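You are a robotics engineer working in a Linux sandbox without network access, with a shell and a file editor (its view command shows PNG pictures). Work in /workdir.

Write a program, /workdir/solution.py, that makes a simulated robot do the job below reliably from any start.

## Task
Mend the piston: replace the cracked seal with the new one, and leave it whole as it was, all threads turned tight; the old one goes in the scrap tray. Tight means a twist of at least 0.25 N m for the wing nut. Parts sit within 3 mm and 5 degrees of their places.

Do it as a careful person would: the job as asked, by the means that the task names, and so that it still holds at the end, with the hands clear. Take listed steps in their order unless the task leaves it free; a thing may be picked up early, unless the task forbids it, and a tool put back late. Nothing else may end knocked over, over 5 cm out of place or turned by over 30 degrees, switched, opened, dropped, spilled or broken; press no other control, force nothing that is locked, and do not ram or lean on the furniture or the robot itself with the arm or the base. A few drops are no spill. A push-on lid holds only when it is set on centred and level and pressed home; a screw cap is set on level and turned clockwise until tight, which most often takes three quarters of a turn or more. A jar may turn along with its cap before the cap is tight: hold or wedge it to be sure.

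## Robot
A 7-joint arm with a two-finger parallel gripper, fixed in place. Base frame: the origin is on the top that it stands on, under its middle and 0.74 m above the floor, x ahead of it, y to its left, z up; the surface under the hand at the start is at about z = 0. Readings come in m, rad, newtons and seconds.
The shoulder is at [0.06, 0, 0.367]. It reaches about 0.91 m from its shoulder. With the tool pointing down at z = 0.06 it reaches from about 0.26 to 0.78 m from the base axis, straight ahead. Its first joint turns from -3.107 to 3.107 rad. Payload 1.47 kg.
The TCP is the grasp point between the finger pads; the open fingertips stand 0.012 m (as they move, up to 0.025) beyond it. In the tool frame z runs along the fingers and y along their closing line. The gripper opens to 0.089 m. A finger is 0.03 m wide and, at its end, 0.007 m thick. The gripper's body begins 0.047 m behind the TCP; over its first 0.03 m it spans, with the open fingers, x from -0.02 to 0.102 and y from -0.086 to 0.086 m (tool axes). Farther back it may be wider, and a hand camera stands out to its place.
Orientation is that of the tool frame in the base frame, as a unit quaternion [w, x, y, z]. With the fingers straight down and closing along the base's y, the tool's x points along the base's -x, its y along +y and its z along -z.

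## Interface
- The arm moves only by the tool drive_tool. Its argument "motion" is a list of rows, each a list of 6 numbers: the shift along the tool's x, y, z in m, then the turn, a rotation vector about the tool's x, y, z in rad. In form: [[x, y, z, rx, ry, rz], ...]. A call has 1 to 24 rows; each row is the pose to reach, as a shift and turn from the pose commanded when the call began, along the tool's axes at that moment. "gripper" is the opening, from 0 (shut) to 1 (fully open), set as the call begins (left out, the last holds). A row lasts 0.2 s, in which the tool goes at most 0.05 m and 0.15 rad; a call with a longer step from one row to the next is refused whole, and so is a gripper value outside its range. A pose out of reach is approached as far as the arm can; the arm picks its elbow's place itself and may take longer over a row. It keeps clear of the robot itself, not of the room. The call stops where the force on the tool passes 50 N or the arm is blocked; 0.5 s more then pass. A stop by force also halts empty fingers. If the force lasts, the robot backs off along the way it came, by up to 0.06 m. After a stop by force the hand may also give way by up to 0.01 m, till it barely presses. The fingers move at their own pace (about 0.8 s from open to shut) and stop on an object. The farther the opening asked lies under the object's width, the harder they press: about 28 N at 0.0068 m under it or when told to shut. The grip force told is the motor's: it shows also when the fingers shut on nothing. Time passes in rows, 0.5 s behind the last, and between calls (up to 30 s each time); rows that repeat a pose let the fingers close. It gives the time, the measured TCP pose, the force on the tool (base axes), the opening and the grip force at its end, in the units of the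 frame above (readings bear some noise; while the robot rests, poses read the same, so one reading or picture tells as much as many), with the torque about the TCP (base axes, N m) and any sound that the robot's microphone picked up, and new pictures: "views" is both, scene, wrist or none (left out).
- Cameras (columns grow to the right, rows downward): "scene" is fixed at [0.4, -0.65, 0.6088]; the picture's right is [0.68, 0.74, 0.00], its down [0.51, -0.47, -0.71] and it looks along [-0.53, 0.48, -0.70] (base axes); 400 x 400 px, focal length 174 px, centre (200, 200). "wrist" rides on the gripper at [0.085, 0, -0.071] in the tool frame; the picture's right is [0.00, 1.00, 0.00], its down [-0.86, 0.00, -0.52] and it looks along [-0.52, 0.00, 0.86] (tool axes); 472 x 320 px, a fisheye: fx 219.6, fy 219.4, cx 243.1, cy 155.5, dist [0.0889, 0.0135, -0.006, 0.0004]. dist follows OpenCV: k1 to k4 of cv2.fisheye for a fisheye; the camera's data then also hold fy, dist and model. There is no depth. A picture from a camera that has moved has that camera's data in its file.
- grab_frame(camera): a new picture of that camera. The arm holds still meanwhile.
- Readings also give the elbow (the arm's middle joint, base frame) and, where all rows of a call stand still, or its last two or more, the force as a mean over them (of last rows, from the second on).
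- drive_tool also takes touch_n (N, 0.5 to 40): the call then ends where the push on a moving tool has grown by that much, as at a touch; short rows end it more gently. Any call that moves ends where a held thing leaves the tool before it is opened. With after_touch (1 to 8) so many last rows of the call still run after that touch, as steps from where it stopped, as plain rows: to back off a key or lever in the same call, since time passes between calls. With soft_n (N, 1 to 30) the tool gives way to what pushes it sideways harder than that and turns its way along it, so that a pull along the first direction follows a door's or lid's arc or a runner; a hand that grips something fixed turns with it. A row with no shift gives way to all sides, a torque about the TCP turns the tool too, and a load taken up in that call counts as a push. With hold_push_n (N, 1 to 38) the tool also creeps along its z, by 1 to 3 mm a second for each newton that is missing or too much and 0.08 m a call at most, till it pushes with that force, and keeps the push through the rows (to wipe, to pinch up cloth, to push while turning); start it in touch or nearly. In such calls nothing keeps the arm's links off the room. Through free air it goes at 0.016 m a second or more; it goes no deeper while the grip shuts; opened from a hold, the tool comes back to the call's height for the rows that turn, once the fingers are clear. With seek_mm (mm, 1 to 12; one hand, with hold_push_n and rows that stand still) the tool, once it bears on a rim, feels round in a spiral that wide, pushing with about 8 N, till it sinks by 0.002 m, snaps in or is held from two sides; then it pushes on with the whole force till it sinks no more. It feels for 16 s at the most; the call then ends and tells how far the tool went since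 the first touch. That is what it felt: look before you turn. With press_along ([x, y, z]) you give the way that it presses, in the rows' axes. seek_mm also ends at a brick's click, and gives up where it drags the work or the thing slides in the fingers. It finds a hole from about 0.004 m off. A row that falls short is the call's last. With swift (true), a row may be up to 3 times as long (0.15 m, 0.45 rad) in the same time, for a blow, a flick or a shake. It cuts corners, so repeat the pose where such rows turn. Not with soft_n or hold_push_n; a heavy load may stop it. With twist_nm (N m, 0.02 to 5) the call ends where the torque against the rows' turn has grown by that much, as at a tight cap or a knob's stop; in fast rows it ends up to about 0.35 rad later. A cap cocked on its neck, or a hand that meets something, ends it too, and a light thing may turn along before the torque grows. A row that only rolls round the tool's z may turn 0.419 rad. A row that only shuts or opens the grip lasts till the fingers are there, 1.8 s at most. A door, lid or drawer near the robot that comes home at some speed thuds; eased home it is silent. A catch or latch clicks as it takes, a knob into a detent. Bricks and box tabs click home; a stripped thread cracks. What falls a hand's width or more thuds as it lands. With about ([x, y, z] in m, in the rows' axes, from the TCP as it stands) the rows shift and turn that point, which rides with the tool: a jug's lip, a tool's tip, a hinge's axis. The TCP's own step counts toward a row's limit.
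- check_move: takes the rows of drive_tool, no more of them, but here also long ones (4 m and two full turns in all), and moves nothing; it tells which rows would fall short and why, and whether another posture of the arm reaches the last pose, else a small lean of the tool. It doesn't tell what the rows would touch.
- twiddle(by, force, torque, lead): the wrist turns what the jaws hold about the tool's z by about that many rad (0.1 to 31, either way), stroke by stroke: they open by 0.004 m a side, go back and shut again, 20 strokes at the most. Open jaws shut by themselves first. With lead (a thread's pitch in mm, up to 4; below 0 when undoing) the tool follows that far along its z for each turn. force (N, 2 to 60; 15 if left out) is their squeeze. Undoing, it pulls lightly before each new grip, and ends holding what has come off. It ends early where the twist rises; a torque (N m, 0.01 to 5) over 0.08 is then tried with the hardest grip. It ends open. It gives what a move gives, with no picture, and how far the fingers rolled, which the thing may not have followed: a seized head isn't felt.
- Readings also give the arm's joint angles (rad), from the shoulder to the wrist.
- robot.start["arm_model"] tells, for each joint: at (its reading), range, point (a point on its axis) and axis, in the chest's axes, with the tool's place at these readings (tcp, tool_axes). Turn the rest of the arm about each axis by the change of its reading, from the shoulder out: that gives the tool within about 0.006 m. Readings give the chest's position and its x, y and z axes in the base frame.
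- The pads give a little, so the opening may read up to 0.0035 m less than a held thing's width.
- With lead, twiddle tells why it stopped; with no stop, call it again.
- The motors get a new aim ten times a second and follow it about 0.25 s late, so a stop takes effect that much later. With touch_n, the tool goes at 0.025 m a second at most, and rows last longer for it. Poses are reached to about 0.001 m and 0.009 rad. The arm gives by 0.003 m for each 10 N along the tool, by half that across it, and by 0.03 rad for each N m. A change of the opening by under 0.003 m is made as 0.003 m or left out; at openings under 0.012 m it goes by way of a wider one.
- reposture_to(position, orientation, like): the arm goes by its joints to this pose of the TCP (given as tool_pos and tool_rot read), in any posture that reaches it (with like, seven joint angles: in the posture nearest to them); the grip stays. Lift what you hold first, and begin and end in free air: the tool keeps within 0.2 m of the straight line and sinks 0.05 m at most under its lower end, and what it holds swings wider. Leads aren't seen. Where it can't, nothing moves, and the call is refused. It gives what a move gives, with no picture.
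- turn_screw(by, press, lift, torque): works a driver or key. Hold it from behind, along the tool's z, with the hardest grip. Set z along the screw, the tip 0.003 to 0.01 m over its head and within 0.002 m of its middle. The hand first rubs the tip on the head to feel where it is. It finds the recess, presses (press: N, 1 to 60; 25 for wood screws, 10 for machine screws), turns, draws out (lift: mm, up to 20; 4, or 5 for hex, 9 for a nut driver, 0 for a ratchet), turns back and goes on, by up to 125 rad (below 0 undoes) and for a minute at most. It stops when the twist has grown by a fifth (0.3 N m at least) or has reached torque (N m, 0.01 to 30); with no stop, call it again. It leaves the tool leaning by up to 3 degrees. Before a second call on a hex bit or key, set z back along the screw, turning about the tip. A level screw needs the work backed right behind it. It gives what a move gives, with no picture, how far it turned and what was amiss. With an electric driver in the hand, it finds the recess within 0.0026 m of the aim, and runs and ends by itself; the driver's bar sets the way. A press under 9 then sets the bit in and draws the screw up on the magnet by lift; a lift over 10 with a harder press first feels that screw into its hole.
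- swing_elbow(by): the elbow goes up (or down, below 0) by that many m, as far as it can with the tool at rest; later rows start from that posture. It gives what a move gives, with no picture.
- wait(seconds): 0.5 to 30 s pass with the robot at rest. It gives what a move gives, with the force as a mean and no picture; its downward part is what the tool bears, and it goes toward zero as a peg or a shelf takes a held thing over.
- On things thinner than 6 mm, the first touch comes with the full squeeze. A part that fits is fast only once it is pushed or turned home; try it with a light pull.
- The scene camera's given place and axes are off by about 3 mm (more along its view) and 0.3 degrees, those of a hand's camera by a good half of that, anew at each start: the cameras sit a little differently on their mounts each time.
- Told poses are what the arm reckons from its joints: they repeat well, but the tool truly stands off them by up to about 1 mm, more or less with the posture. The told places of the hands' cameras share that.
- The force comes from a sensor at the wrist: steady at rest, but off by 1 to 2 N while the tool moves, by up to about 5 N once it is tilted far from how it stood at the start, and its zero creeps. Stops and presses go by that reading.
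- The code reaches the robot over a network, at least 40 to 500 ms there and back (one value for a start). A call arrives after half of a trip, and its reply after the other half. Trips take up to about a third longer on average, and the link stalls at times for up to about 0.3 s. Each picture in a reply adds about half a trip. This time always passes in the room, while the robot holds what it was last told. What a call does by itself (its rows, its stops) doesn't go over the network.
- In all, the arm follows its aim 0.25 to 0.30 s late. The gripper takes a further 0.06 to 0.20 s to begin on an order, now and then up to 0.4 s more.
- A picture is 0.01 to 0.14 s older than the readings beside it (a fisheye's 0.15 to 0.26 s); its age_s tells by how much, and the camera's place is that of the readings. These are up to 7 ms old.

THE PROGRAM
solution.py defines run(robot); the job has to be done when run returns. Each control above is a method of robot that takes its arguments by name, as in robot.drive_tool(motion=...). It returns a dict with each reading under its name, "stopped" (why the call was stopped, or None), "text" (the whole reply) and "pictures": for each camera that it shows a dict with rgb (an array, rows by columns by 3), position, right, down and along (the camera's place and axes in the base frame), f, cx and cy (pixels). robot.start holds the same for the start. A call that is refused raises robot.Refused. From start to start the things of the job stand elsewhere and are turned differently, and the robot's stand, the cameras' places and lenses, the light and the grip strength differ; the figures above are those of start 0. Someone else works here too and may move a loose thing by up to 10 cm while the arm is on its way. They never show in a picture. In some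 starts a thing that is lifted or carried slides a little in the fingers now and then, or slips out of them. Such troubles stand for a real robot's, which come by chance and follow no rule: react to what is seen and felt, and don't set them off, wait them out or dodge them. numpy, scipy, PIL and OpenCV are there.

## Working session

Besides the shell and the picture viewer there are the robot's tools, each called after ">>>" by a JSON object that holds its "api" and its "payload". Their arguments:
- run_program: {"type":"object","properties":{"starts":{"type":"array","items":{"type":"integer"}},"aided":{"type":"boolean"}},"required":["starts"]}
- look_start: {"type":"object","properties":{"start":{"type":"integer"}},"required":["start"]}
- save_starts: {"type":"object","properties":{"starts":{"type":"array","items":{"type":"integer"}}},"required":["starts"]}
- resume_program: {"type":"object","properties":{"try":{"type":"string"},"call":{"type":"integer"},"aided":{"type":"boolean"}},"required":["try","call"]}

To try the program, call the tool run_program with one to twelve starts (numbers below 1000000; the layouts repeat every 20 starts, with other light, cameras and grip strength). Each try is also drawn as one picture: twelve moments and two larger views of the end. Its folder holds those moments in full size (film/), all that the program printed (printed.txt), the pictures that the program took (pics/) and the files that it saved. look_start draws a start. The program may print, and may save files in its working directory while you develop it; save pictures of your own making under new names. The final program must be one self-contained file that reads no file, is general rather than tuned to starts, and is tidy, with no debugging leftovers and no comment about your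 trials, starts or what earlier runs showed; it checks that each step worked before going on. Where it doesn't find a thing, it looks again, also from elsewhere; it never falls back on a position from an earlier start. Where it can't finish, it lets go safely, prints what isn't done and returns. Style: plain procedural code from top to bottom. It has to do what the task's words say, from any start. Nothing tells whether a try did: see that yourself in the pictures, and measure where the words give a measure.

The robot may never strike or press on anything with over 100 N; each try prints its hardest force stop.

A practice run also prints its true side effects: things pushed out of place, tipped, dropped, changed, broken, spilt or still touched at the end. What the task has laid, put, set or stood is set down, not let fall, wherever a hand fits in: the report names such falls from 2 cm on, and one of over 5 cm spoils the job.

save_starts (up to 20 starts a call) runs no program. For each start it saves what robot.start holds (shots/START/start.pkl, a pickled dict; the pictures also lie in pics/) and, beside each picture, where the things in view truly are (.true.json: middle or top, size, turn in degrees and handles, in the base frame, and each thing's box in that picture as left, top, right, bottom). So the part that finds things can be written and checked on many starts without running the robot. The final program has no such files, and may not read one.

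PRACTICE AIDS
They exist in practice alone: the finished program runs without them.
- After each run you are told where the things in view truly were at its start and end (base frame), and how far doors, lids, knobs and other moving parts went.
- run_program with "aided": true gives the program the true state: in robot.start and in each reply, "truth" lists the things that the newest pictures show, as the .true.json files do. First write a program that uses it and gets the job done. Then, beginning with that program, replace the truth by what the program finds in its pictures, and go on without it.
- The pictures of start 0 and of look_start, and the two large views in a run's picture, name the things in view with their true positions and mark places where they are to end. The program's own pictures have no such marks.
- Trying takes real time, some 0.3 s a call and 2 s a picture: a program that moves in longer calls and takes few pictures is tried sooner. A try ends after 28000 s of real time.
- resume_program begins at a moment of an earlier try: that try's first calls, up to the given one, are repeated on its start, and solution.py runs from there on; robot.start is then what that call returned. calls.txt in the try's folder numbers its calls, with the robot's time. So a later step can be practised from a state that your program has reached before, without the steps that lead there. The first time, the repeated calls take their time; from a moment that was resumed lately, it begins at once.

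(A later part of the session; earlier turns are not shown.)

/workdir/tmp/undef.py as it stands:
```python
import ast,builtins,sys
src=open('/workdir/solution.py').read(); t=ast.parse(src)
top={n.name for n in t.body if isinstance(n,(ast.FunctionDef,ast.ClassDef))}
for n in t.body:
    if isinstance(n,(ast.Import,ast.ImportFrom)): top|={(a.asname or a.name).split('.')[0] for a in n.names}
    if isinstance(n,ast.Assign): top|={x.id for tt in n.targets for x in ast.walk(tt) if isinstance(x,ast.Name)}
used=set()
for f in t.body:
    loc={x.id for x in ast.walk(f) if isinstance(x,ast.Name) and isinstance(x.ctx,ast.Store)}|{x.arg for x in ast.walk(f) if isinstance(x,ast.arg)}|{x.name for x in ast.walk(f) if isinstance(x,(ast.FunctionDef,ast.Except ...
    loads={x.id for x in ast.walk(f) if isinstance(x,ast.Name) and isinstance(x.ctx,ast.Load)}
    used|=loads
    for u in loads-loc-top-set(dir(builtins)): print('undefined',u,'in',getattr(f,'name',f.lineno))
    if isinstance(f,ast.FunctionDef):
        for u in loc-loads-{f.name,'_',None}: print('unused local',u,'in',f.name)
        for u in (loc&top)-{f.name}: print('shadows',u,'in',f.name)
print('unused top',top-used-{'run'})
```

```bash
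cd /workdir && for s in 0 12 6 13; do echo "--- $s"; grep -v "^   #\|truth\|^in hand\|^do up\|^spots\|^check" runs/017_start$s/log.txt | cut -c1-260 | awk -v s=$s 's==0 || /tight|SETB|cpu|tray again|stack|block|spot p/'; done; grep -B22 -A3 "^tight" runs/017_start0/log.txt | cut -c1-150
```

```text
--- 0
spot piston [ 139.7 -354.1    0. ] 0.0204 0.4651
stack [ 141.4 -353.5    0. ] 135.0559 [-1.9 -0.6 -0.  -5.3  0.7  0.8] 0.4845
block 136.2120 0.3224
spot tray [ 219.5 -528.7    0. ] 0.7180
recognise seal [  27.9 -360.2    1.2] 0.0000 0.6976 0.5581
===== lay_aside wing nut
recognise wing nut [ 141.6 -353.3  121.2] -176.2185 0.5955 0.4041
grip wing nut 0.1000 0.0212 True [0. 0. 0.]
set down wing nut [ 216.1 -263.5    0.5]
===== lay_aside valve weight
grip valve weight 0.0969 0.0260 True [0. 0. 0.]
set down valve weight [ 2.767e+02 -3.686e+02 -2.000e-01]
===== lay_aside spreader
grip spreader 0.0799 0.0240 True [0. 0. 0.]
set down spreader [ 3.369e+02 -2.790e+02 -2.000e-01]
===== scrap cracked seal
spot tray [ 219.4 -529.1    0. ] 0.7176
grip cracked seal 0.0666 0.0576 True [0. 0. 0.]
tray again 0.4248
set down cracked seal [ 218.7 -529.5    3.9]
recognise cracked seal [ 218.9 -529.2    3.5] 0.0000 0.4857 0.5086
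===== fit_on seal
grip seal 0.0252 0.0576 True [0. 0. 0.]
recognise seal [  27.9 -360.5    0. ] 0.0000 0.7288 0.4339
grip seal 0.0254 0.0576 True [0. 0. 0.]
probe seal [0. 0. 0.] [  0.3  -1.2 114.9] [-0.6, 0.2, 6.1]
seated seal [-0.1  0.2 65.7] [1.7, -2.0, -0.6]
recognise seal [ 141.1 -352.7   65.7] 0.0000 0.6288 0.4264
===== fit_on spreader
grip spreader 0.0215 0.0240 True [0. 0. 0.]
recognise spreader [ 336.9 -278.7    0. ] 44.5314 0.6695 0.1609
grip spreader 0.0216 0.0240 True [0. 0. 0.]
probe spreader [0. 0. 0.] [1.000e-01 6.000e-01 1.169e+02] [-0.1, -0.4, -1.4]
seated spreader [-0.7 -0.4 69.2] [-0.3, -0.2, -0.1]
recognise spreader [ 140.9 -353.5   69.7] 15.6116 0.5904 0.3733
===== fit_on valve weight
grip valve weight 0.0321 0.0260 True [0. 0. 0.]
recognise valve weight [ 270.1 -376.     0. ] 0.0000 0.0269 0.0522
SETBACK the valve weight is not where it was
recognise valve weight [ 141.1 -353.4   93.8] 0.0000 0.2416 0.0065
spot tray [ 218.7 -528.8    0. ] 0.7833
recognise valve weight [ 282.3 -448.2    1.2] 0.0000 0.5496 0.6536
grip valve weight 0.0256 0.0260 True [0. 0. 0.]
recognise valve weight [ 282.1 -448.3    0. ] 0.0000 0.6095 0.4796
grip valve weight 0.0254 0.0260 True [0. 0. 0.]
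probe valve weight [0. 0. 0.] [  0.3   0.6 116.9] [-0.3, -0.2, -0.9]
seated valve weight [ 0.8 -0.6 95.1] [-0.4, -0.1, 0.0]
recognise valve weight [ 141.8 -353.8   95.3] 0.0000 0.4383 0.5543
===== screw_on wing nut
grip wing nut 0.0245 0.0212 True [0. 0. 0.]
recognise wing nut [ 216.3 -263.3    0. ] 104.5352 0.6707 0.3113
grip wing nut 0.0252 0.0212 True [0. 0. 0.]
probe wing nut [0. 0. 0.] [1.000e-01 1.000e-01 1.217e+02] [-0.2, -1.0, -0.3]
tight [0.0, 0.12, 0.13, 0.12, 0.12, 0.11, 0.09, 0.12, 0.15, 0.16, 0.19, 0.19, 0.21, 0.26, 0.26, 0.34, 0.35, 0.33, 0.34, 0.44, 0.46, 0.46]
recognise wing nut [ 141.4 -353.4  111.8] 151.5162 0.6374 0.2451
cpu 16.1234
--- 12
spot piston [ 301.3 -198.5    0. ] 0.0552 0.4390
stack [ 300.2 -200.     0. ] 0.1943 [ 0.5 -2.9  2.3 -9.   2.3  1.4] 0.4430
block 178.1209 0.2746
tray again 0.4735
tight [0.0, 0.12, 0.13, 0.12, 0.12, 0.11, 0.03, 0.17, 0.16, 0.16, 0.2, 0.24, 0.26, 0.26, 0.36, 0.29, 0.37, 0.4, 0.35, 0.46, 0.38, 0.49, 0.48]
cpu 15.3367
--- 6
spot piston [ 178. -389.    0.] 0.0497 0.3479
stack [ 176.8 -388.9    0. ] 135.0483 [ 1.1 -0.2  0.9 -2.3  0.8  0.3] 0.4460
block 135.0790 0.3387
tray again 0.6328
SETBACK the wing nut slipped out of the fingers
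tight [0.0, 0.13, 0.13, 0.12, 0.12, 0.12, 0.15, 0.15, 0.16, 0.14, 0.12, 0.13, 0.11, 0.15, 0.18, 0.21, 0.21, 0.23, 0.3, 0.26, 0.38, 0.3, 0.43, 0.46, 0.37, 0.44, 0.48, 0.38, 0.53, 0.49]
cpu 18.3714
--- 13
spot piston [ 177.9 -459.4    0. ] 0.0615 0.2637
stack [ 177.  -459.8    0. ] 135.0486 [-0.  -1.6 -1.1 -5.3  2.1  1.3] 0.3802
block 136.3306 0.2550
tray again 0.3822
tight [0.0, 0.11, 0.1, 0.12, 0.12, 0.1, 0.09, 0.13, 0.14, 0.16, 0.16, 0.19, 0.19, 0.25, 0.31, 0.25, 0.32, 0.32, 0.41, 0.41, 0.38, 0.38, 0.43, 0.4, 0.36, 0.52, 0.52]
cpu 14.7475
do up 0.1122 0.0212 [0.0, -0.03, -0.08] [0.0, 0.2, 0.1] False
   #356 drive 899.3 [ 141.8 -353.8  140.4] y163 0.0212 [-0.5, -0.2, 0.0] 0.12 
   #357 drive 900.7 [ 141.8 -353.8  140.4] y161 0.0212 [-0.6, -0.5, 0.2] 0.13 
   #358 drive 902.1 [ 141.8 -353.8  140.5] y159 0.0212 [-0.3, -0.1, 0.0] 0.12 
   #359 drive 903.5 [ 141.8 -353.9  140.5] y156 0.0212 [-0.3, -0.5, -0.2] 0.12 
   #360 drive 904.9 [ 141.8 -353.9  140.7] y154 0.0212 [-0.4, 0.0, 0.5] 0.11 
   #361 drive 906.3 [ 142.  -354.   140.8] y152 0.0212 [-0.5, 1.0, 3.3] 0.09 
   #362 drive 908.1 [ 142.  -353.9  141.2] y147 0.0212 [1.4, -0.2, 2.6] 0.12 
   #363 drive 909.5 [ 141.9 -353.8  141.2] y145 0.0212 [0.5, 0.4, 4.1] 0.15 
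   #364 drive 910.9 [ 141.7 -353.8  141.3] y143 0.0212 [0.3, 0.6, 3.8] 0.16 
   #365 drive 912.2 [ 141.7 -353.8  141.3] y140 0.0212 [0.4, 0.6, 3.7] 0.19 
   #366 drive 913.6 [ 141.6 -353.7  141.3] y138 0.0212 [0.3, 0.8, 4.0] 0.19 
   #367 drive 915.0 [ 141.6 -353.7  141.3] y136 0.0212 [0.3, 0.7, 3.7] 0.21 
   #368 drive 916.5 [ 141.6 -353.6  141.3] y134 0.0212 [0.4, 0.7, 3.9] 0.26 
   #369 drive 917.9 [ 141.6 -353.6  141.3] y131 0.0212 [0.2, 0.4, 3.7] 0.26 
   #370 drive 919.3 [ 141.5 -353.6  141.3] y129 0.0212 [0.2, 0.6, 3.7] 0.34 
   #371 drive 920.4 [ 141.5 -353.6  141.3] y128 0.0212 [0.1, 0.7, 4.0] 0.35 
   #372 drive 921.6 [ 141.5 -353.6  141.3] y128 0.0212 [-0.1, 0.3, 3.7] 0.33 
   #373 drive 922.8 [ 141.5 -353.6  141.3] y127 0.0212 [-0.1, 0.3, 3.5] 0.34 
   #374 drive 924.0 [ 141.5 -353.6  141.3] y126 0.0212 [0.4, 0.5, 3.6] 0.44 
   #375 drive 925.2 [ 141.5 -353.6  141.3] y125 0.0212 [0.2, 0.4, 3.4] 0.46 
   #376 drive 926.4 [ 141.5 -353.6  141.3] y124 0.0212 [-0.2, 0.4, 3.5] 0.46 
tight [0.0, 0.12, 0.13, 0.12, 0.12, 0.11, 0.09, 0.12, 0.15, 0.16, 0.19, 0.19, 0.21, 0.26, 0.26, 0.34, 0.35, 0.33, 0.34, 0.44, 0.46, 0.46]
   #377 drive 928.1 [ 141.5 -353.6  140.2] y124 0.0636 [-0.3, 0.1, 0.1] 0.0 
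   #378 drive 929.5 [ 142.1 -353.3  185.5] y124 0.0636 [-0.2, 0.4, 0.2] 0.02 
   #379 drive 931.5 [ 142.3 -353.8  329.9] y124 0.0636 [-0.2, 0.2, 0.0] 0.01 
```

```bash
cd /workdir; ls; cat build.sh dev.sh; wc -l src/*; cat src/05_head* src/10_shapes* src/20_fit*
```

```text
build.sh
dev.sh
pics
runs
shots
solution.py
src
start0
tmp
#!/bin/bash
# usage: build.sh file...
out=solution.py; : > $out
for f in "$@"; do cat src/$f.py >> $out; printf '\n\n' >> $out; done
python -c "
s=open('$out').read().rstrip()+'\n'; open('$out','w').write(s); compile(s,'s','exec'); print('built',len(s.splitlines()),'lines')"
./build.sh 05_head 10_shapes 20_fit 30_find 35_room 40_motion 45_search 50_handle 60_nut 70_job 90_spy
python tmp/undef.py
  148 src/05_head.py
   65 src/10_shapes.py
  163 src/20_fit.py
  115 src/30_find.py
   61 src/35_room.py
  113 src/40_motion.py
   79 src/45_search.py
  182 src/50_handle.py
   92 src/60_nut.py
  112 src/70_job.py
  185 src/80_aided.py
   18 src/81_try.py
   56 src/90_spy.py
 1389 total
"""Mend the piston: strip the rod, swap the cracked seal for the new one, rebuild, and tighten the wing nut.

Lengths are in metres and angles in radians, except the parts' sections, which are in millimetres.
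A pose is a pair (position, rotation matrix); a part's position is the middle of its underside.
"""
from types import SimpleNamespace

import cv2
import numpy as np
from scipy.spatial.transform import Rotation

MM = 0.001
UP = np.array([0.0, 0.0, 1.0])

# The robot.
SHOULDER = np.array([0.06, 0.0])
CAMERA_IN_HAND = np.array([0.085, 0.0, -0.071])
FULL_OPENING = 0.089
SWING_OPENING = 0.064            # the fingers pass round the nut's wings
WRIST_BACK = 0.25                # from the TCP back to the wrist
WRIST_REACH = (0.255, 0.69)      # how near and far from the first axis the wrist works low over the table
CARRY_Z = 0.185                  # TCP height at which a held part clears the rod
HIGH_Z = 0.33                    # TCP height that clears everything on the table
SURVEY_Z = 0.38
HAND_BALLS = np.array([[0, 0.066, -0.065, 0.022], [0, -0.066, -0.065, 0.022], [0, 0.02, -0.1, 0.04],
                       [0, -0.02, -0.1, 0.04], [0.085, 0, -0.071, 0.026], [0.045, 0, -0.071, 0.026],
                       [-0.045, 0, -0.115, 0.03], [0, 0, -0.2, 0.06]])      # tool x, y, z and radius

# The piston: closed (radius, height) sections of its turned parts, and the outline of a wing.
BODY = [(0, 58), (26, 58), (26, 66), (0, 66)]
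SEAL = [(5.5, 0), (26.8, 0), (29, 16.8), (26.1, 16.8), (24, 3), (5.5, 3)]
SPREADER = [(5.5, 0), (22.7, 0), (23.5, 6), (12, 6), (12, 26), (5.5, 26)]
WEIGHT = [(5.5, 0), (21, 0), (21, 4), (19, 4), (19, 7), (13, 9), (13, 17), (5.5, 17)]
NUT = [(5.5, 0), (11, 0), (9.5, 14), (5.5, 14)]
WING = [(10.4, 5.3), (26, 15.5), (25, 24), (17.5, 25), (9.3, 14.3)]
WING_HALF = 2.4
SPREADER_PORTS = (17, 3, 6)      # six ports: their distance from the axis, radius and height
CELL = 0.25                      # grain of the section masks
ROD_TOP = 0.125
THREAD_START = 0.1212            # the nut's underside when it rests on the thread
PITCH = 0.0015
TIGHT = 0.45                     # N m, well over the 0.25 asked
STROKE_END = np.pi / 2 + 0.3      # the last joint's angle at the end of a stroke on the nut
BLOCK_HALF, BLOCK_TOP = np.array([0.042, 0.031]), 0.028
LUG_HALF, LUG_TOP = np.array([0.066, 0.012]), 0.012
TRAY_HALF, TRAY_RIM, TRAY_FLOOR = np.array([0.069, 0.054]), 0.032, 0.004

# Tints: brightness, redness and yellowness against the table's, each as the usual values and their spread.
BRASS = ((-0.35, 0.17, 0.54), (0.6, 0.08, 0.21))
DEEP_BRASS = ((-0.55, 0.22, 0.88), (0.7, 0.1, 0.25))
IRON = ((-0.65, -0.045, -0.11), (0.35, 0.06, 0.08))
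OLD_LEATHER = ((-1.13, 0.05, 0.02), (0.3, 0.08, 0.1))
NEW_LEATHER = ((-0.42, 0.29, 0.33), (0.45, 0.07, 0.13))
GREEN = ((-0.7, -0.21, 0.0), (0.5, 0.09, 0.1))
GRAIN = 0.0025                   # cell size of the maps in which things are searched
CLUTTER_GRAIN = 0.008
WIDE_SEARCH = (6, 4, 3, 2, 1.5, 1.2, 1.2)      # pixels over which a fit looks for edges, round by round


class Setback(Exception):
    """A step did not work."""


# ---------------------------------------------------------------- geometry

def wrap(angle, period=2 * np.pi):
    return (angle + period / 2) % period - period / 2


def spin(yaw):
    return Rotation.from_euler("z", yaw).as_matrix()


def at(point, z):
    return np.array([point[0], point[1], z])


def apart(points, point):
    """Level distance."""
    return np.linalg.norm(np.asarray(points)[..., :2] - point[:2], axis=-1)


def level_grid(middle, half, step):
    """A square of points on the table."""
    ticks = step * np.arange(-round(half / step), round(half / step) + 1)
    return at(middle, 0.0) + np.stack([*np.meshgrid(ticks, ticks), np.zeros((len(ticks),) * 2)], axis=-1)


def pose_of(reading):
    w, x, y, z = reading["tool_rot"]
    return np.array(reading["tool_pos"], float), Rotation.from_quat([x, y, z, w]).as_matrix()


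def placed(pose, points):
    return points @ pose[1].T + pose[0]


def compose(outer, inner):
    return placed(outer, inner[0]), outer[1] @ inner[1]


def invert(pose):
    return -pose[0] @ pose[1], pose[1].T


def split(rotation):
    """A rotation as a yaw, followed by a lean given as a level rotation vector."""
    axis = np.cross(UP, rotation[:, 2])
    lean = axis / (np.linalg.norm(axis) + 1e-12) * np.arccos(np.clip(rotation[2, 2], -1, 1))
    level = Rotation.from_rotvec(-lean).as_matrix() @ rotation
    return np.arctan2(level[1, 0], level[0, 0]), lean


def hand_rotation(yaw, lean=np.zeros(3)):
    """The hand pointing down, with its camera on the side opposite to yaw."""
    return Rotation.from_rotvec(lean).as_matrix() @ spin(yaw) @ np.diag([-1.0, 1.0, -1.0])


def hand_angles(rotation):
    return split(rotation @ np.diag([-1.0, 1.0, -1.0]))


def polar(point):
    """Distance and bearing from the arm's first axis."""
    offset = point[:2] - SHOULDER
    return np.hypot(*offset), np.arctan2(offset[1], offset[0])


def roll_at(point, yaw):
    """The last joint's angle with the hand at this place and yaw; the same rule gives the yaw for a roll."""
    return wrap(np.pi + polar(point)[1] - yaw)


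def outward_lean(point, angle):
    """The lean that points the fingers away from the robot by this angle."""
    bearing = polar(point)[1]
    return angle * np.array([np.sin(bearing), -np.cos(bearing), 0.0])


def lean_at(point):
    """The lean that brings a place very near or very far within reach."""
    distance = polar(point)[0]
    return outward_lean(point, np.arcsin(np.clip((distance - np.clip(distance, *WRIST_REACH)) / WRIST_BACK, -0.5, 0.5)))


def tip_reach(opening):
    """How far the fingertips stand beyond the TCP."""
    return float(np.interp(opening, [0.026, 0.044, 0.062, 0.08, 0.089], [0.025, 0.0235, 0.0205, 0.0158, 0.012]))
# ---------------------------------------------------------------- models of the parts

def make_shape(sections, wing=None, ports=None):
    """A solid of revolution from closed (radius, height) sections in mm, with two flat wings or six ports if given."""
    def mask(polygons):
        grid = np.zeros((640, 160), np.uint8)
        for polygon in polygons:
            cv2.fillPoly(grid, [np.round(np.array(polygon) / CELL).astype(np.int32)], 1)
        return cv2.erode(grid, np.ones((3, 3), np.uint8)) > 0

    circles = [(0.0, 0.0, radius, height) for radius, height in sorted({c for section in sections for c in section})]
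    if ports:
        circles += [(ports[0] * np.cos(a), ports[0] * np.sin(a), *ports[1:]) for a in np.arange(6) * np.pi / 3]
    points, tangents = [], []
    for x, y, radius, height in circles:
        for a in np.linspace(0, 2 * np.pi, int(radius * 3) + 8, endpoint=False):
            points.append([x + radius * np.cos(a), y + radius * np.sin(a), height])
            tangents.append([-np.sin(a), np.cos(a), 0.0])
    for (x0, z0), (x1, z1) in zip(wing or [], (wing or [])[1:]):
        length = np.hypot(x1 - x0, z1 - z0)
        for t in np.arange(1.0, length, 2.0) / length:
            for sx, sy in ((1, 1), (1, -1), (-1, 1), (-1, -1)):
                points.append([sx * (x0 + t * (x1 - x0)), sy * WING_HALF, z0 + t * (z1 - z0)])
                tangents.append([sx * (x1 - x0) / length, 0.0, (z1 - z0) / length])
    for x, z in (wing or [])[1:-1]:
        points += [[side * x, y, z] for side in (-1, 1) for y in (-1.2, 0.0, 1.2)]
        tangents += [[0.0, 1.0, 0.0]] * 6
    walls = [(a, b) for section in sections for a, b in zip(section, section[1:]) if b[1] - a[1] > 3]
    return SimpleNamespace(points=np.array(points) * MM, tangents=np.array(tangents), walls=walls,
                           body=mask(sections), wings=mask([wing]) if wing else None)


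def make_rim(half, height):
    """The four straight edges of a level rectangle."""
    sides = [(np.array([x, y]), np.array([-y, x])) for x, y in ((1, 0), (0, 1), (-1, 0), (0, -1))]
    steps = np.linspace(-0.85, 0.85, 40)
    return SimpleNamespace(points=np.array([at((out + t * along) * half, height) for out, along in sides for t in steps]),
                           tangents=np.array([at(along, 0.0) for _, along in sides for _ in steps]),
                           walls=[], body=np.zeros((640, 160), bool), wings=None)


def whole_piston():
    def raised(section, height):
        return [(r, z + height) for r, z in section]

    return make_shape([BODY, raised(SEAL, 66), raised(SPREADER, 69), raised(WEIGHT, 95), raised(NUT, 112)],
                      wing=raised(WING, 112))


def make_part(name, shape, tint, seat, width, tips, period=None):
    """seat: its height on the rod; width, tips: it is gripped where it is that wide, with the fingertips that high over
    its underside; period: the turn after which it looks the same, if it is not round."""
    return SimpleNamespace(name=name, shape=shape, tint=tint, seat=seat, width=width, tips=tips, period=period,
                           radius=shape.points[:, 0].max(), height=shape.points[:, 2].max(),
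                           pose=None, in_hand=None, seen_in_hand=None, held_width=None)


def make_parts():
    return SimpleNamespace(
        nut=make_part("wing nut", make_shape([NUT], wing=WING), BRASS, 0.112, 0.0212, 0.003, np.pi),
        weight=make_part("valve weight", make_shape([WEIGHT]), IRON, 0.095, 0.026, 0.0098),
        spreader=make_part("spreader", make_shape([SPREADER], ports=SPREADER_PORTS), DEEP_BRASS, 0.069, 0.024, 0.0155,
                           np.pi / 3),
        old_seal=make_part("cracked seal", make_shape([SEAL]), OLD_LEATHER, 0.066, 0.0576, 0.004),
        new_seal=make_part("seal", make_shape([SEAL]), NEW_LEATHER, 0.066, 0.0576, 0.004))
# ---------------------------------------------------------------- fitting models to wrist pictures

def project(view, points, mount):
    """Pixels of base-frame points in a wrist picture; mount is the camera's shift and turn on its bracket."""
    d = ((points - view.place) @ view.axes - mount[:3]) @ Rotation.from_rotvec(mount[3:]).as_matrix()
    side = np.hypot(d[..., 0], d[..., 1]) + 1e-12
    angle = np.arctan2(side, d[..., 2])
    bent = angle * np.polyval(np.r_[view.dist[::-1], 1.0], np.minimum(angle, 1.5) ** 2)
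    return view.centre + view.focal * d[..., :2] * (bent / side)[..., None]


def sample(image, pixels):
    """Image values between pixels, for an array of pixels of any shape."""
    flat = np.zeros((-(-pixels[..., 0].size // 1000) * 1000, 2), np.float32)
    flat[:pixels[..., 0].size] = pixels.reshape(-1, 2)
    values = cv2.remap(image, flat.reshape(-1, 1000, 2), None, cv2.INTER_LINEAR, borderMode=cv2.BORDER_REPLICATE)
    return values.reshape(len(flat), -1)[:pixels[..., 0].size].reshape(pixels.shape[:-1] + image.shape[2:])


def camera_axes(picture):
    u, _, vt = np.linalg.svd(np.array([picture["right"], picture["down"], picture["along"]], float).T)
    return u @ vt


def make_view(picture, reading, bracket):
    """A wrist picture with the hand's pose; bracket leads from the TCP to the camera, in the camera's axes."""
    rgb, axes = np.asarray(picture["rgb"], np.float32), camera_axes(picture)
    return SimpleNamespace(rgb=rgb, smooth=cv2.GaussianBlur(rgb, (0, 0), 0.7), axes=axes,
                           place=pose_of(reading)[0] + axes @ bracket, dist=np.array(picture["dist"], float),
                           focal=np.array([picture["f"], picture["fy"]]),
                           centre=np.array([picture["cx"], picture["cy"]]),
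                           tool=pose_of(reading), opening=reading["opening"])


def in_sight(view, points, mount):
    """Which points lie in the picture and are hidden by neither the fingers nor the hand."""
    pixels = project(view, points, mount)
    height, width = view.rgb.shape[:2]
    seen = np.all((pixels > 3) & (pixels < [width - 4, height - 35]), axis=-1)
    eye = (view.place + view.axes @ mount[:3] - view.tool[0]) @ view.tool[1]
    ray = (points - view.tool[0]) @ view.tool[1] - eye
    ray[..., 1] = np.abs(ray[..., 1]) + 1e-9
    eye[1] = 0.0
    half, tip = view.opening / 2, tip_reach(view.opening)
    for low, high in (([-0.016, half - 0.0005, tip - 0.06], [0.016, half + 0.009, tip + 0.001]),
                      ([-0.016, half + 0.004, tip - 0.1], [0.016, half + 0.016, tip - 0.02]),
                      ([-0.018, half + 0.004, tip - 0.1], [0.018, 0.09, tip - 0.045])):
        a, b = (np.array(low) - eye) / ray, (np.array(high) - eye) / ray
        enter, leave = np.minimum(a, b).max(axis=-1), np.maximum(a, b).min(axis=-1)
        seen &= ~((enter < leave) & (enter < 1.0) & (leave > 0.0))
    return seen


def inside(shape, points):
    """Which points, in the shape's own frame, lie in its material."""
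    x, y, z = np.moveaxis(points / MM, -1, 0)
    row = np.clip(np.round(z / CELL), 0, 639).astype(int)
    hit = shape.body[row, np.minimum(np.round(np.hypot(x, y) / CELL), 159).astype(int)]
    if shape.wings is not None:
        hit |= shape.wings[row, np.minimum(np.round(np.abs(x) / CELL), 159).astype(int)] & (np.abs(y) < WING_HALF - CELL)
    return hit & (z > 0)


def outline(shape, pose, view, mount):
    """The shape's edges that the picture can show: their points in the shape's frame and their pixel normals."""
    eye = (view.place - pose[0]) @ pose[1]
    points, tangents = [shape.points], [shape.tangents]
    for (r0, z0), (r1, z1) in shape.walls:
        slope = (r1 - r0) / (z1 - z0)
        graze = (r0 + slope * (eye[2] / MM - z0)) * MM / np.hypot(eye[0], eye[1])
        if abs(graze) < 0.9:
            z = np.arange(z0 + 1.0, z1, 2.0)[:, None]
            for a in np.arctan2(eye[1], eye[0]) + np.arccos(graze) * np.array([-1, 1]):
                outward = np.array([np.cos(a), np.sin(a), 0.0])
                points.append(((r0 + slope * (z - z0)) * outward + z * UP) * MM)
                tangents.append(np.tile(slope * outward + UP, (len(z), 1)))
    points, tangents = np.vstack(points), np.vstack(tangents)
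    rays = (eye - points) / np.linalg.norm(eye - points, axis=1, keepdims=True)
    seen = ~inside(shape, points[:, None] + rays[:, None] * np.arange(0.6, 70, 0.8)[:, None] * MM).any(axis=1)
    seen &= in_sight(view, placed(pose, points), mount)
    points, tangents = points[seen], tangents[seen]
    along = project(view, placed(pose, points + tangents * 1e-4), mount) - project(view, placed(pose, points), mount)
    along /= np.linalg.norm(along, axis=1, keepdims=True) + 1e-12
    return points, along[:, ::-1] * [1, -1]


def contrast(view, pixels, normals):
    """The colour step across each pixel along its normal."""
    return np.linalg.norm(sample(view.smooth, pixels + 0.7 * normals) - sample(view.smooth, pixels - 0.7 * normals), axis=-1)


def nearest_edges(view, pixels, normals, reach):
    """For each pixel, how far along its normal the picture's edge lies, and how much to trust that."""
    offsets = np.arange(-reach - 0.5, reach + 0.75, 0.25)
    steps = contrast(view, pixels[:, None] + offsets[:, None] * normals[:, None], normals[:, None])
    steps = cv2.GaussianBlur(steps, (5, 1), 1.0)
    before, here, after = steps[:, :-2], steps[:, 1:-1], steps[:, 2:]
    merit = np.where((here > before) & (here >= after), here * np.exp(-(offsets[1:-1] / reach) ** 2), 0.0)
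    best = (np.arange(len(pixels)), merit.argmax(axis=1))
    shift = 0.125 * (after[best] - before[best]) / np.maximum(2 * here[best] - before[best] - after[best], 1e-6)
    strength = np.where(merit[best] > 0, here[best], 0.0)
    return offsets[1:-1][best[1]] + np.clip(shift, -0.25, 0.25), strength ** 2 / (strength ** 2 + 12.0 ** 2)


def fit(shape, pose, views, mount, slack, axes=np.eye(3), reaches=(3, 2, 1.5, 1.2, 1.2)):
    """Fit the shape's pose to the pictures' edges.

    slack says how far the shift and the turn about the given axes may stray from the pose given, and, with six more
    numbers, how far the camera's mount may. Returns the pose, the mount and the share of the edges that match.
    """
    slack = np.r_[slack, np.zeros(12 - len(slack))]
    free = np.flatnonzero(slack)

    def state(x):
        change = np.zeros(12)
        change[free] = x * slack[free]
        turn = Rotation.from_rotvec(axes @ change[3:6]).as_matrix()
        return (pose[0] + axes @ change[:3], turn @ pose[1]), mount + change[6:]

    x, match = np.zeros(len(free)), 0.0
    for reach in reaches:
        rows, misses, trusts = [], [], []
        now, now_mount = state(x)
        nudged = [state(x + 1e-3 * step) for step in np.eye(len(free))]
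        for view in views:
            points, normals = outline(shape, now, view, now_mount)
            if len(points) < 20:
                continue
            pixels = project(view, placed(now, points), now_mount)
            miss, trust = nearest_edges(view, pixels, normals, reach)
            moved = [project(view, placed(p, points), m) - pixels for p, m in nudged]
            rows.append(np.einsum("kni,ni->nk", np.array(moved), normals) / 1e-3)
            misses.append(miss)
            trusts.append(trust)
        if not rows:
            return pose, mount, 0.0
        rows, misses, trusts = np.vstack(rows), np.concatenate(misses), np.concatenate(trusts)
        step = np.zeros(len(free))
        for _ in range(5):
            agree = trusts / (1 + ((misses - rows @ step) / (0.35 * reach)) ** 2)
            step = np.linalg.solve((rows.T * agree) @ rows + np.eye(len(free)), (rows.T * agree) @ misses - x)
        x, match = x + step, float(np.mean(trusts * (np.abs(misses - rows @ step) < 0.6)))
    return (*state(x), match)


def best_fit(shape, poses, views, mount, span, slack, step=0.0015):
    """Try the poses, each shifted over a level grid, and fit the most promising; returns the best pose and its match."""
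    grid = level_grid(np.zeros(2), span, step).reshape(-1, 3)
    guesses = []
    for pose in poses:
        scores = np.zeros(len(grid))
        for view in views:
            points, normals = outline(shape, pose, view, mount)
            if len(points) >= 20:
                points, normals = points[::2], normals[::2]
                pixels = project(view, placed(pose, points) + grid[:, None], mount)
                steps = contrast(view, pixels, normals) - 0.7 * contrast(view, pixels, normals[:, ::-1] * [1, -1])
                scores += np.tanh(steps / 25).mean(axis=1)
        guesses.append((scores.max(), (pose[0] + grid[scores.argmax()], pose[1])))
    guesses.sort(key=lambda guess: -guess[0])
    fits = [fit(shape, pose, views, mount, slack) for _, pose in guesses[:4]]
    pose, _, match = max(fits, key=lambda result: result[2])
    return pose, match
```

```bash
cd /workdir; cat src/30_find* src/35_room* src/40_motion*
```

```text
# ---------------------------------------------------------------- finding things by their tint

def tints(view, mount):
    """Each pixel's brightness, redness and yellowness, as log ratios to those of the table."""
    logs = np.log(view.smooth + 6.0)
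    image = np.stack([logs.mean(axis=-1), logs[..., 0] - logs[..., 1], logs[..., 1] - logs[..., 2]], axis=-1)
    points = level_grid(view.place, 0.2, 0.01)
    values = sample(image, project(view, points, mount))[in_sight(view, points, mount)]
    table = np.median(values, axis=0)
    for _ in range(4):
        nearest = np.argsort(np.linalg.norm((values - table) / [0.3, 0.04, 0.06], axis=1))
        table = np.median(values[nearest[:len(values) // 2]], axis=0)
    return image - table


def likeness(view, mount, tint):
    """How well each pixel agrees with a tint."""
    return np.float32(np.exp(-0.5 * (((tints(view, mount) - tint[0]) / tint[1]) ** 2).sum(axis=-1)))


def bareness(view, mount):
    """Which pixels show bare table, lit or shaded: not coloured, pale or black, and not among sharp edges like print."""
    bright, red, yellow = np.moveaxis(cv2.GaussianBlur(tints(view, mount), (0, 0), 0.8), -1, 0)
    odd = (np.abs(red) > 0.09) | (np.abs(yellow) > 0.14) | (bright - 3 * red - 3 * yellow > 0.42) | (bright < -0.9)
    odd = np.uint8(odd | (np.hypot(*np.gradient(bright)) > 0.045))
    for operation, size in ((cv2.MORPH_CLOSE, 21), (cv2.MORPH_OPEN, 7)):
        odd = cv2.morphologyEx(odd, operation, cv2.getStructuringElement(cv2.MORPH_ELLIPSE, (size, size)))
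    return np.float32(1 - odd)


def seen_mean(views, maps, points, mount):
    """The mean of one map for each view, over the views that see the points; it shrinks where few do."""
    seen = np.array([in_sight(view, points, mount) for view in views])
    return (np.array(maps) * seen).sum(axis=0) / (seen.sum(axis=0) + 0.5)


def layer(views, measure, points, mount, *arguments):
    """A measure of the pictures, looked up at a level grid of points."""
    maps = [sample(measure(view, mount, *arguments), project(view, points, mount)) for view in views]
    return np.float32(seen_mean(views, maps, points, mount))


def ring_mean(image, inner, outer):
    """The mean of a map between two distances from each cell."""
    distance = np.linalg.norm(level_grid(np.zeros(2), outer, GRAIN), axis=-1)
    kernel = np.float32((distance >= inner) & (distance <= outer))
    return cv2.filter2D(image, -1, kernel / kernel.sum(), borderType=cv2.BORDER_CONSTANT)


def peaks(grid, scores, count):
    """The places of a map's best few local maxima, with their scores."""
    found = []
    for _ in range(count):
        best = np.unravel_index(scores.argmax(), scores.shape)
        found.append((grid[best], scores[best]))
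        scores = np.where(apart(grid, grid[best]) < 0.025, -np.inf, scores)
    return found


def spot_piston(views, mount, middle):
    """The piston's rough pose, or None: brass at the nut's height over a green block, with bare table around."""
    grid = level_grid(middle, 0.5, GRAIN)
    scores = (ring_mean(layer(views, likeness, grid + 0.122 * UP, mount, BRASS), 0, 0.011)
              * ring_mean(layer(views, likeness, grid + BLOCK_TOP * UP, mount, GREEN), 0.02, 0.04)
              * ring_mean(layer(views, bareness, grid, mount), 0.09, 0.13))
    (spot, score), = peaks(grid, scores, 1)
    pose, match = best_fit(whole_piston(), [(spot, spin(yaw)) for yaw in np.arange(12) * np.pi / 12], views, mount, 0.014,
                           [0.004, 0.004, 0, 0, 0, 0.15], step=0.002)
    note("spot piston", pose[0], float(score), match)
    return pose if match > 0.2 and score * match > 0.003 else None


def spot_tray(views, mount, middle):
    """The tray's pose, or None, from the four straight edges of its rim."""
    grid, rim, maps = level_grid(middle, 0.45, GRAIN), make_rim(TRAY_HALF, TRAY_RIM), []
    for view in views:
        dy, dx = np.gradient(sample(view.smooth, project(view, grid + TRAY_RIM * UP, mount)), axis=(0, 1))
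        doubled = ((dx + 1j * dy) ** 2).mean(axis=-1)
        maps.append(doubled / (np.abs(doubled) + 6.0 ** 2))
    edges, guesses = seen_mean(views, maps, grid + TRAY_RIM * UP, mount), []
    for yaw in np.arange(0, np.pi, 0.06):
        kernel = np.zeros((81, 81), np.float32)
        column, row = np.round(rim.points @ spin(yaw).T / GRAIN + 40).astype(int).T[:2]
        np.add.at(kernel, (row, column), np.where(rim.tangents[:, 1] != 0, 1.0, -1.0))
        scores = cv2.filter2D(np.float32((edges * np.exp(-2j * yaw)).real), -1, kernel, borderType=cv2.BORDER_CONSTANT)
        (spot, score), = peaks(grid, scores, 1)
        guesses.append((score, (spot, spin(yaw))))
    guesses.sort(key=lambda guess: -guess[0])
    pose, match = best_fit(rim, [pose for _, pose in guesses[:6]], views, mount, 0.002, [0.004, 0.004, 0, 0, 0, 0.1], 0.002)
    note("spot tray", pose[0], match)
    return pose if match > 0.4 else None


def part_spots(part, views, mount, middle):
    """Likely places of a loose part, best first: patches of its tint and size that stand out from their surroundings."""
    grid = level_grid(middle, 0.45, GRAIN)
    alike = layer(views, likeness, grid + 0.01 * UP, mount, part.tint)
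    scores = ring_mean(alike, 0, part.width / 2) - ring_mean(alike, part.radius + 0.006, part.radius + 0.014)
    note("spots", part.name, [(np.round(spot[:2] * 1000), round(float(score), 2)) for spot, score in peaks(grid, scores, 6)])
    return [spot for spot, score in peaks(grid, scores, 6) if score > 0.08]


def recognise(job, part, places, views, span, height_slack=0.0):
    """The pose of the part if it stands upright within span of one of the places, else None."""
    turns = np.arange(0, part.period, 0.13) if part.period else [0.0]
    across = max(0.0005, min(span, 0.003))
    pose, match = best_fit(part.shape, [(place, spin(turn)) for place in places for turn in turns], views, job.mount,
                           span, [across, across, height_slack, 0, 0, 0.1 * bool(part.period)])
    shades = []
    for view in views:
        points = placed(pose, outline(part.shape, pose, view, job.mount)[0] * [0.85, 0.85, 1.0])
        if len(points):
            shades += list(sample(likeness(view, job.mount, part.tint), project(view, points, job.mount)))
    note("recognise", part.name, pose[0], np.degrees(split(pose[1])[0]), match, float(np.mean(shades or [0])))
    return pose if match > job.least_match and np.mean(shades) > 0.1 else None
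# ---------------------------------------------------------------- room on the table

def on_rod(job, part):
    return part.in_hand is None and apart(part.pose[0], job.rod) < 0.003


def in_tray(job, points, margin):
    return np.all(np.abs(placed(invert(job.tray), points)[..., :2]) < TRAY_HALF + margin, axis=-1)


def ring(middle, radius, height):
    return np.array([at(middle + spin(a) @ [radius, 0.0, 0.0], height) for a in np.arange(20) * np.pi / 10])


def obstacles(job, without=None, piston=True):
    """All that stands on the table, as columns (x, y, height). A thing of unknown kind counts as taller the wider it is."""
    if job.covered is None:
        return np.zeros((0, 3))
    grid = level_grid(job.rod, 0.48, CLUTTER_GRAIN)
    covered = job.covered & (apart(grid, job.rod) > 0.075) & ~in_tray(job, grid, 0.02)
    columns = [placed(job.tray, make_rim(TRAY_HALF, TRAY_RIM).points)]
    if piston:
        columns += [placed(job.block, make_rim(half, top).points) for half, top in ((BLOCK_HALF, BLOCK_TOP), (LUG_HALF, LUG_TOP))]
        columns += [ring(job.rod, 0.026, job.parts.old_seal.seat), ring(job.rod, 0.005, ROD_TOP)]
    for part in vars(job.parts).values():
        if part.pose is not None and part.in_hand is None:
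            covered &= apart(grid, part.pose[0]) > part.radius + 0.025
            if part is not without and (piston or not on_rod(job, part)):
                columns.append(ring(part.pose[0], part.radius, part.pose[0][2] + part.height))
    depth = cv2.distanceTransform(np.uint8(covered), cv2.DIST_L2, 3)[covered] * CLUTTER_GRAIN
    return np.vstack(columns + [np.c_[grid[covered][:, :2], np.minimum(0.01 + 1.6 * depth, 0.27)]])


def clearance(things, pose, opening):
    """The least gap between the hand and these columns."""
    tip = tip_reach(opening)
    fingers = [[x, side * (opening / 2 + out), tip - back, radius] for x in (-0.009, 0.009) for side in (-1, 1)
               for out, back, radius in ((0.004, 0.005, 0.006), (0.008, 0.03, 0.009))]
    balls = np.vstack([HAND_BALLS, fingers])
    centres, things = placed(pose, balls[:, :3]), things[apart(things, pose[0]) < 0.2]
    level = np.linalg.norm(centres[:, None, :2] - things[:, :2], axis=-1)
    return float((np.hypot(level, np.maximum(centres[:, None, 2] - things[:, 2], 0)) - balls[:, 3:]).min(initial=0.1))


def ease(things, pose, opening):
    """How well a hand pose keeps clear of things, with the last joint near its middle."""
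    return min(clearance(things, pose, opening), 0.025) - 0.002 * abs(roll_at(pose[0], hand_angles(pose[1])[0]))


def yaws_for(point, yaw=0.0, period=None):
    """The yaws that are as good as this one, if the last joint allows them."""
    step = period or np.pi / 12
    yaws = yaw + step * np.arange(round(2 * np.pi / step))
    return yaws[np.abs(roll_at(point, yaws)) < 2.6]


def parking_spot(job):
    """A patch of bare table in easy reach, near the piston."""
    things, spots = obstacles(job), level_grid(job.rod, 0.24, 0.015).reshape(-1, 3)
    spots = spots[(apart(spots, SHOULDER) > 0.29) & (apart(spots, SHOULDER) < 0.6) & ~in_tray(job, spots, 0.0)]
    return max(spots, key=lambda spot: min(apart(things, spot).min(), 0.085) - 0.15 * apart(spot, job.rod))
# ---------------------------------------------------------------- moving the arm

def hand(job):
    return pose_of(job.reading)


def drive(job, rows, **options):
    """Run the rows; returns whether they ran to their end."""
    job.reading = job.robot.drive_tool(motion=np.array(rows, float).tolist(), **options)
    return not job.reading["stopped"] and "out of reach" not in job.reading["text"]


def move(job, pose, step=0.035, **options):
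    """Go straight to the pose, rolling the way that the last joint allows; returns whether nothing stopped the hand."""
    yaw_end, lean_end = hand_angles(pose[1])
    while True:
        here, rotation = hand(job)
        yaw, lean = hand_angles(rotation)
        joint = job.reading["joint angles"][6]
        roll = joint + wrap(roll_at(here, yaw) - joint)
        turn = wrap(polar(pose[0])[1] - polar(here)[1]) - (roll_at(pose[0], yaw_end) - roll)
        count = int(max(np.linalg.norm(pose[0] - here) / step, (abs(turn) + np.linalg.norm(lean_end - lean)) / 0.14)) + 1
        rows = []
        for t in np.arange(1, min(count, 21) + 1) / count:
            reached = hand_rotation(yaw + t * turn, lean + t * (lean_end - lean))
            rows.append(np.r_[t * (pose[0] - here) @ rotation, Rotation.from_matrix(rotation.T @ reached).as_rotvec()])
        if not drive(job, rows, **options):
            return False
        if count <= 21:
            return True


def go(job, pose, **options):
    """A move through free air, which nothing should stop."""
    if not move(job, pose, **options) and np.linalg.norm(hand(job)[0] - pose[0]) > 0.01:
        raise Setback("the hand did not get where it was sent")


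def shift(job, offset, step=0.03, **options):
    """Shift the hand along a straight line without turning it; returns whether nothing stopped it."""
    count = int(np.ceil(np.linalg.norm(offset) / step))
    row = np.r_[np.asarray(offset) @ hand(job)[1] / max(count, 1), 0.0, 0.0, 0.0]
    return all(drive(job, np.outer(np.arange(1, min(count - done, 24) + 1), row), **options)
               for done in range(0, count, 24))


def rise(job, z):
    if hand(job)[0][2] < z - 0.002:
        shift(job, (z - hand(job)[0][2]) * UP)


def set_opening(job, width):
    drive(job, [np.zeros(6)], gripper=float(np.clip(width / FULL_OPENING, 0.0, 1.0)))


def reposture(job, pose):
    """Go to the pose with the elbow up and the arm in one plane."""
    x, y, z, w = Rotation.from_matrix(pose[1]).as_quat()
    like = [polar(pose[0])[1], 0.0, 0.0, 2.3, 0.0, 0.9, roll_at(pose[0], hand_angles(pose[1])[0])]
    try:
        job.reading = job.robot.reposture_to(position=pose[0].tolist(), orientation=[w, x, y, z],
                                             like=[float(angle) for angle in like])
    except job.robot.Refused:
        go(job, pose)


def travel(job, pose, **options):
    """Go up, across above whatever is in the way, and down to the pose; an elbow that has wandered is put back."""
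    things = obstacles(job)
    tall = things[things[:, 2] > 0.14]
    in_the_way = any((apart(tall, point) < 0.05).any() for point in np.linspace(hand(job)[0], pose[0], 15))
    height = max(HIGH_Z if in_the_way else CARRY_Z, pose[0][2])
    rise(job, min(height, HIGH_Z))
    joints = job.reading["joint angles"]
    if abs(joints[2]) > 0.5 or abs(joints[4]) > 0.9:
        rise(job, HIGH_Z)
        reposture(job, hand(job))
    if pose[0][2] < height:
        move(job, (at(pose[0], height), pose[1]), **options)
    go(job, pose, **options)


def look(job):
    """A wrist picture, taken at rest."""
    drive(job, [np.zeros(6)], views="wrist")
    return make_view(job.reading["pictures"]["wrist"], job.reading, job.bracket)


def hover(point, roll, z=CARRY_Z):
    return at(point, z), hand_rotation(roll_at(point, roll), lean_at(point))


def look_from(job, poses):
    views = []
    for pose in poses:
        travel(job, pose, gripper=1.0)
        views.append(look(job))
    return views


def survey_pose(bearing, distance):
    """High over the table, with the camera looking nearly straight down."""
    point = at(SHOULDER + distance * np.array([np.cos(bearing), np.sin(bearing)]), SURVEY_Z)
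    return point, hand_rotation(np.pi + bearing, outward_lean(point, 0.43))


def survey(job, bearing):
    """Pictures from five places around this bearing; the grip stays as it is."""
    views = []
    for offset, distance in ((-0.36, 0.47), (-0.18, 0.38), (0.0, 0.53), (0.36, 0.47), (0.18, 0.38)):
        travel(job, survey_pose(bearing + offset, distance))
        views.append(look(job))
    return views
```

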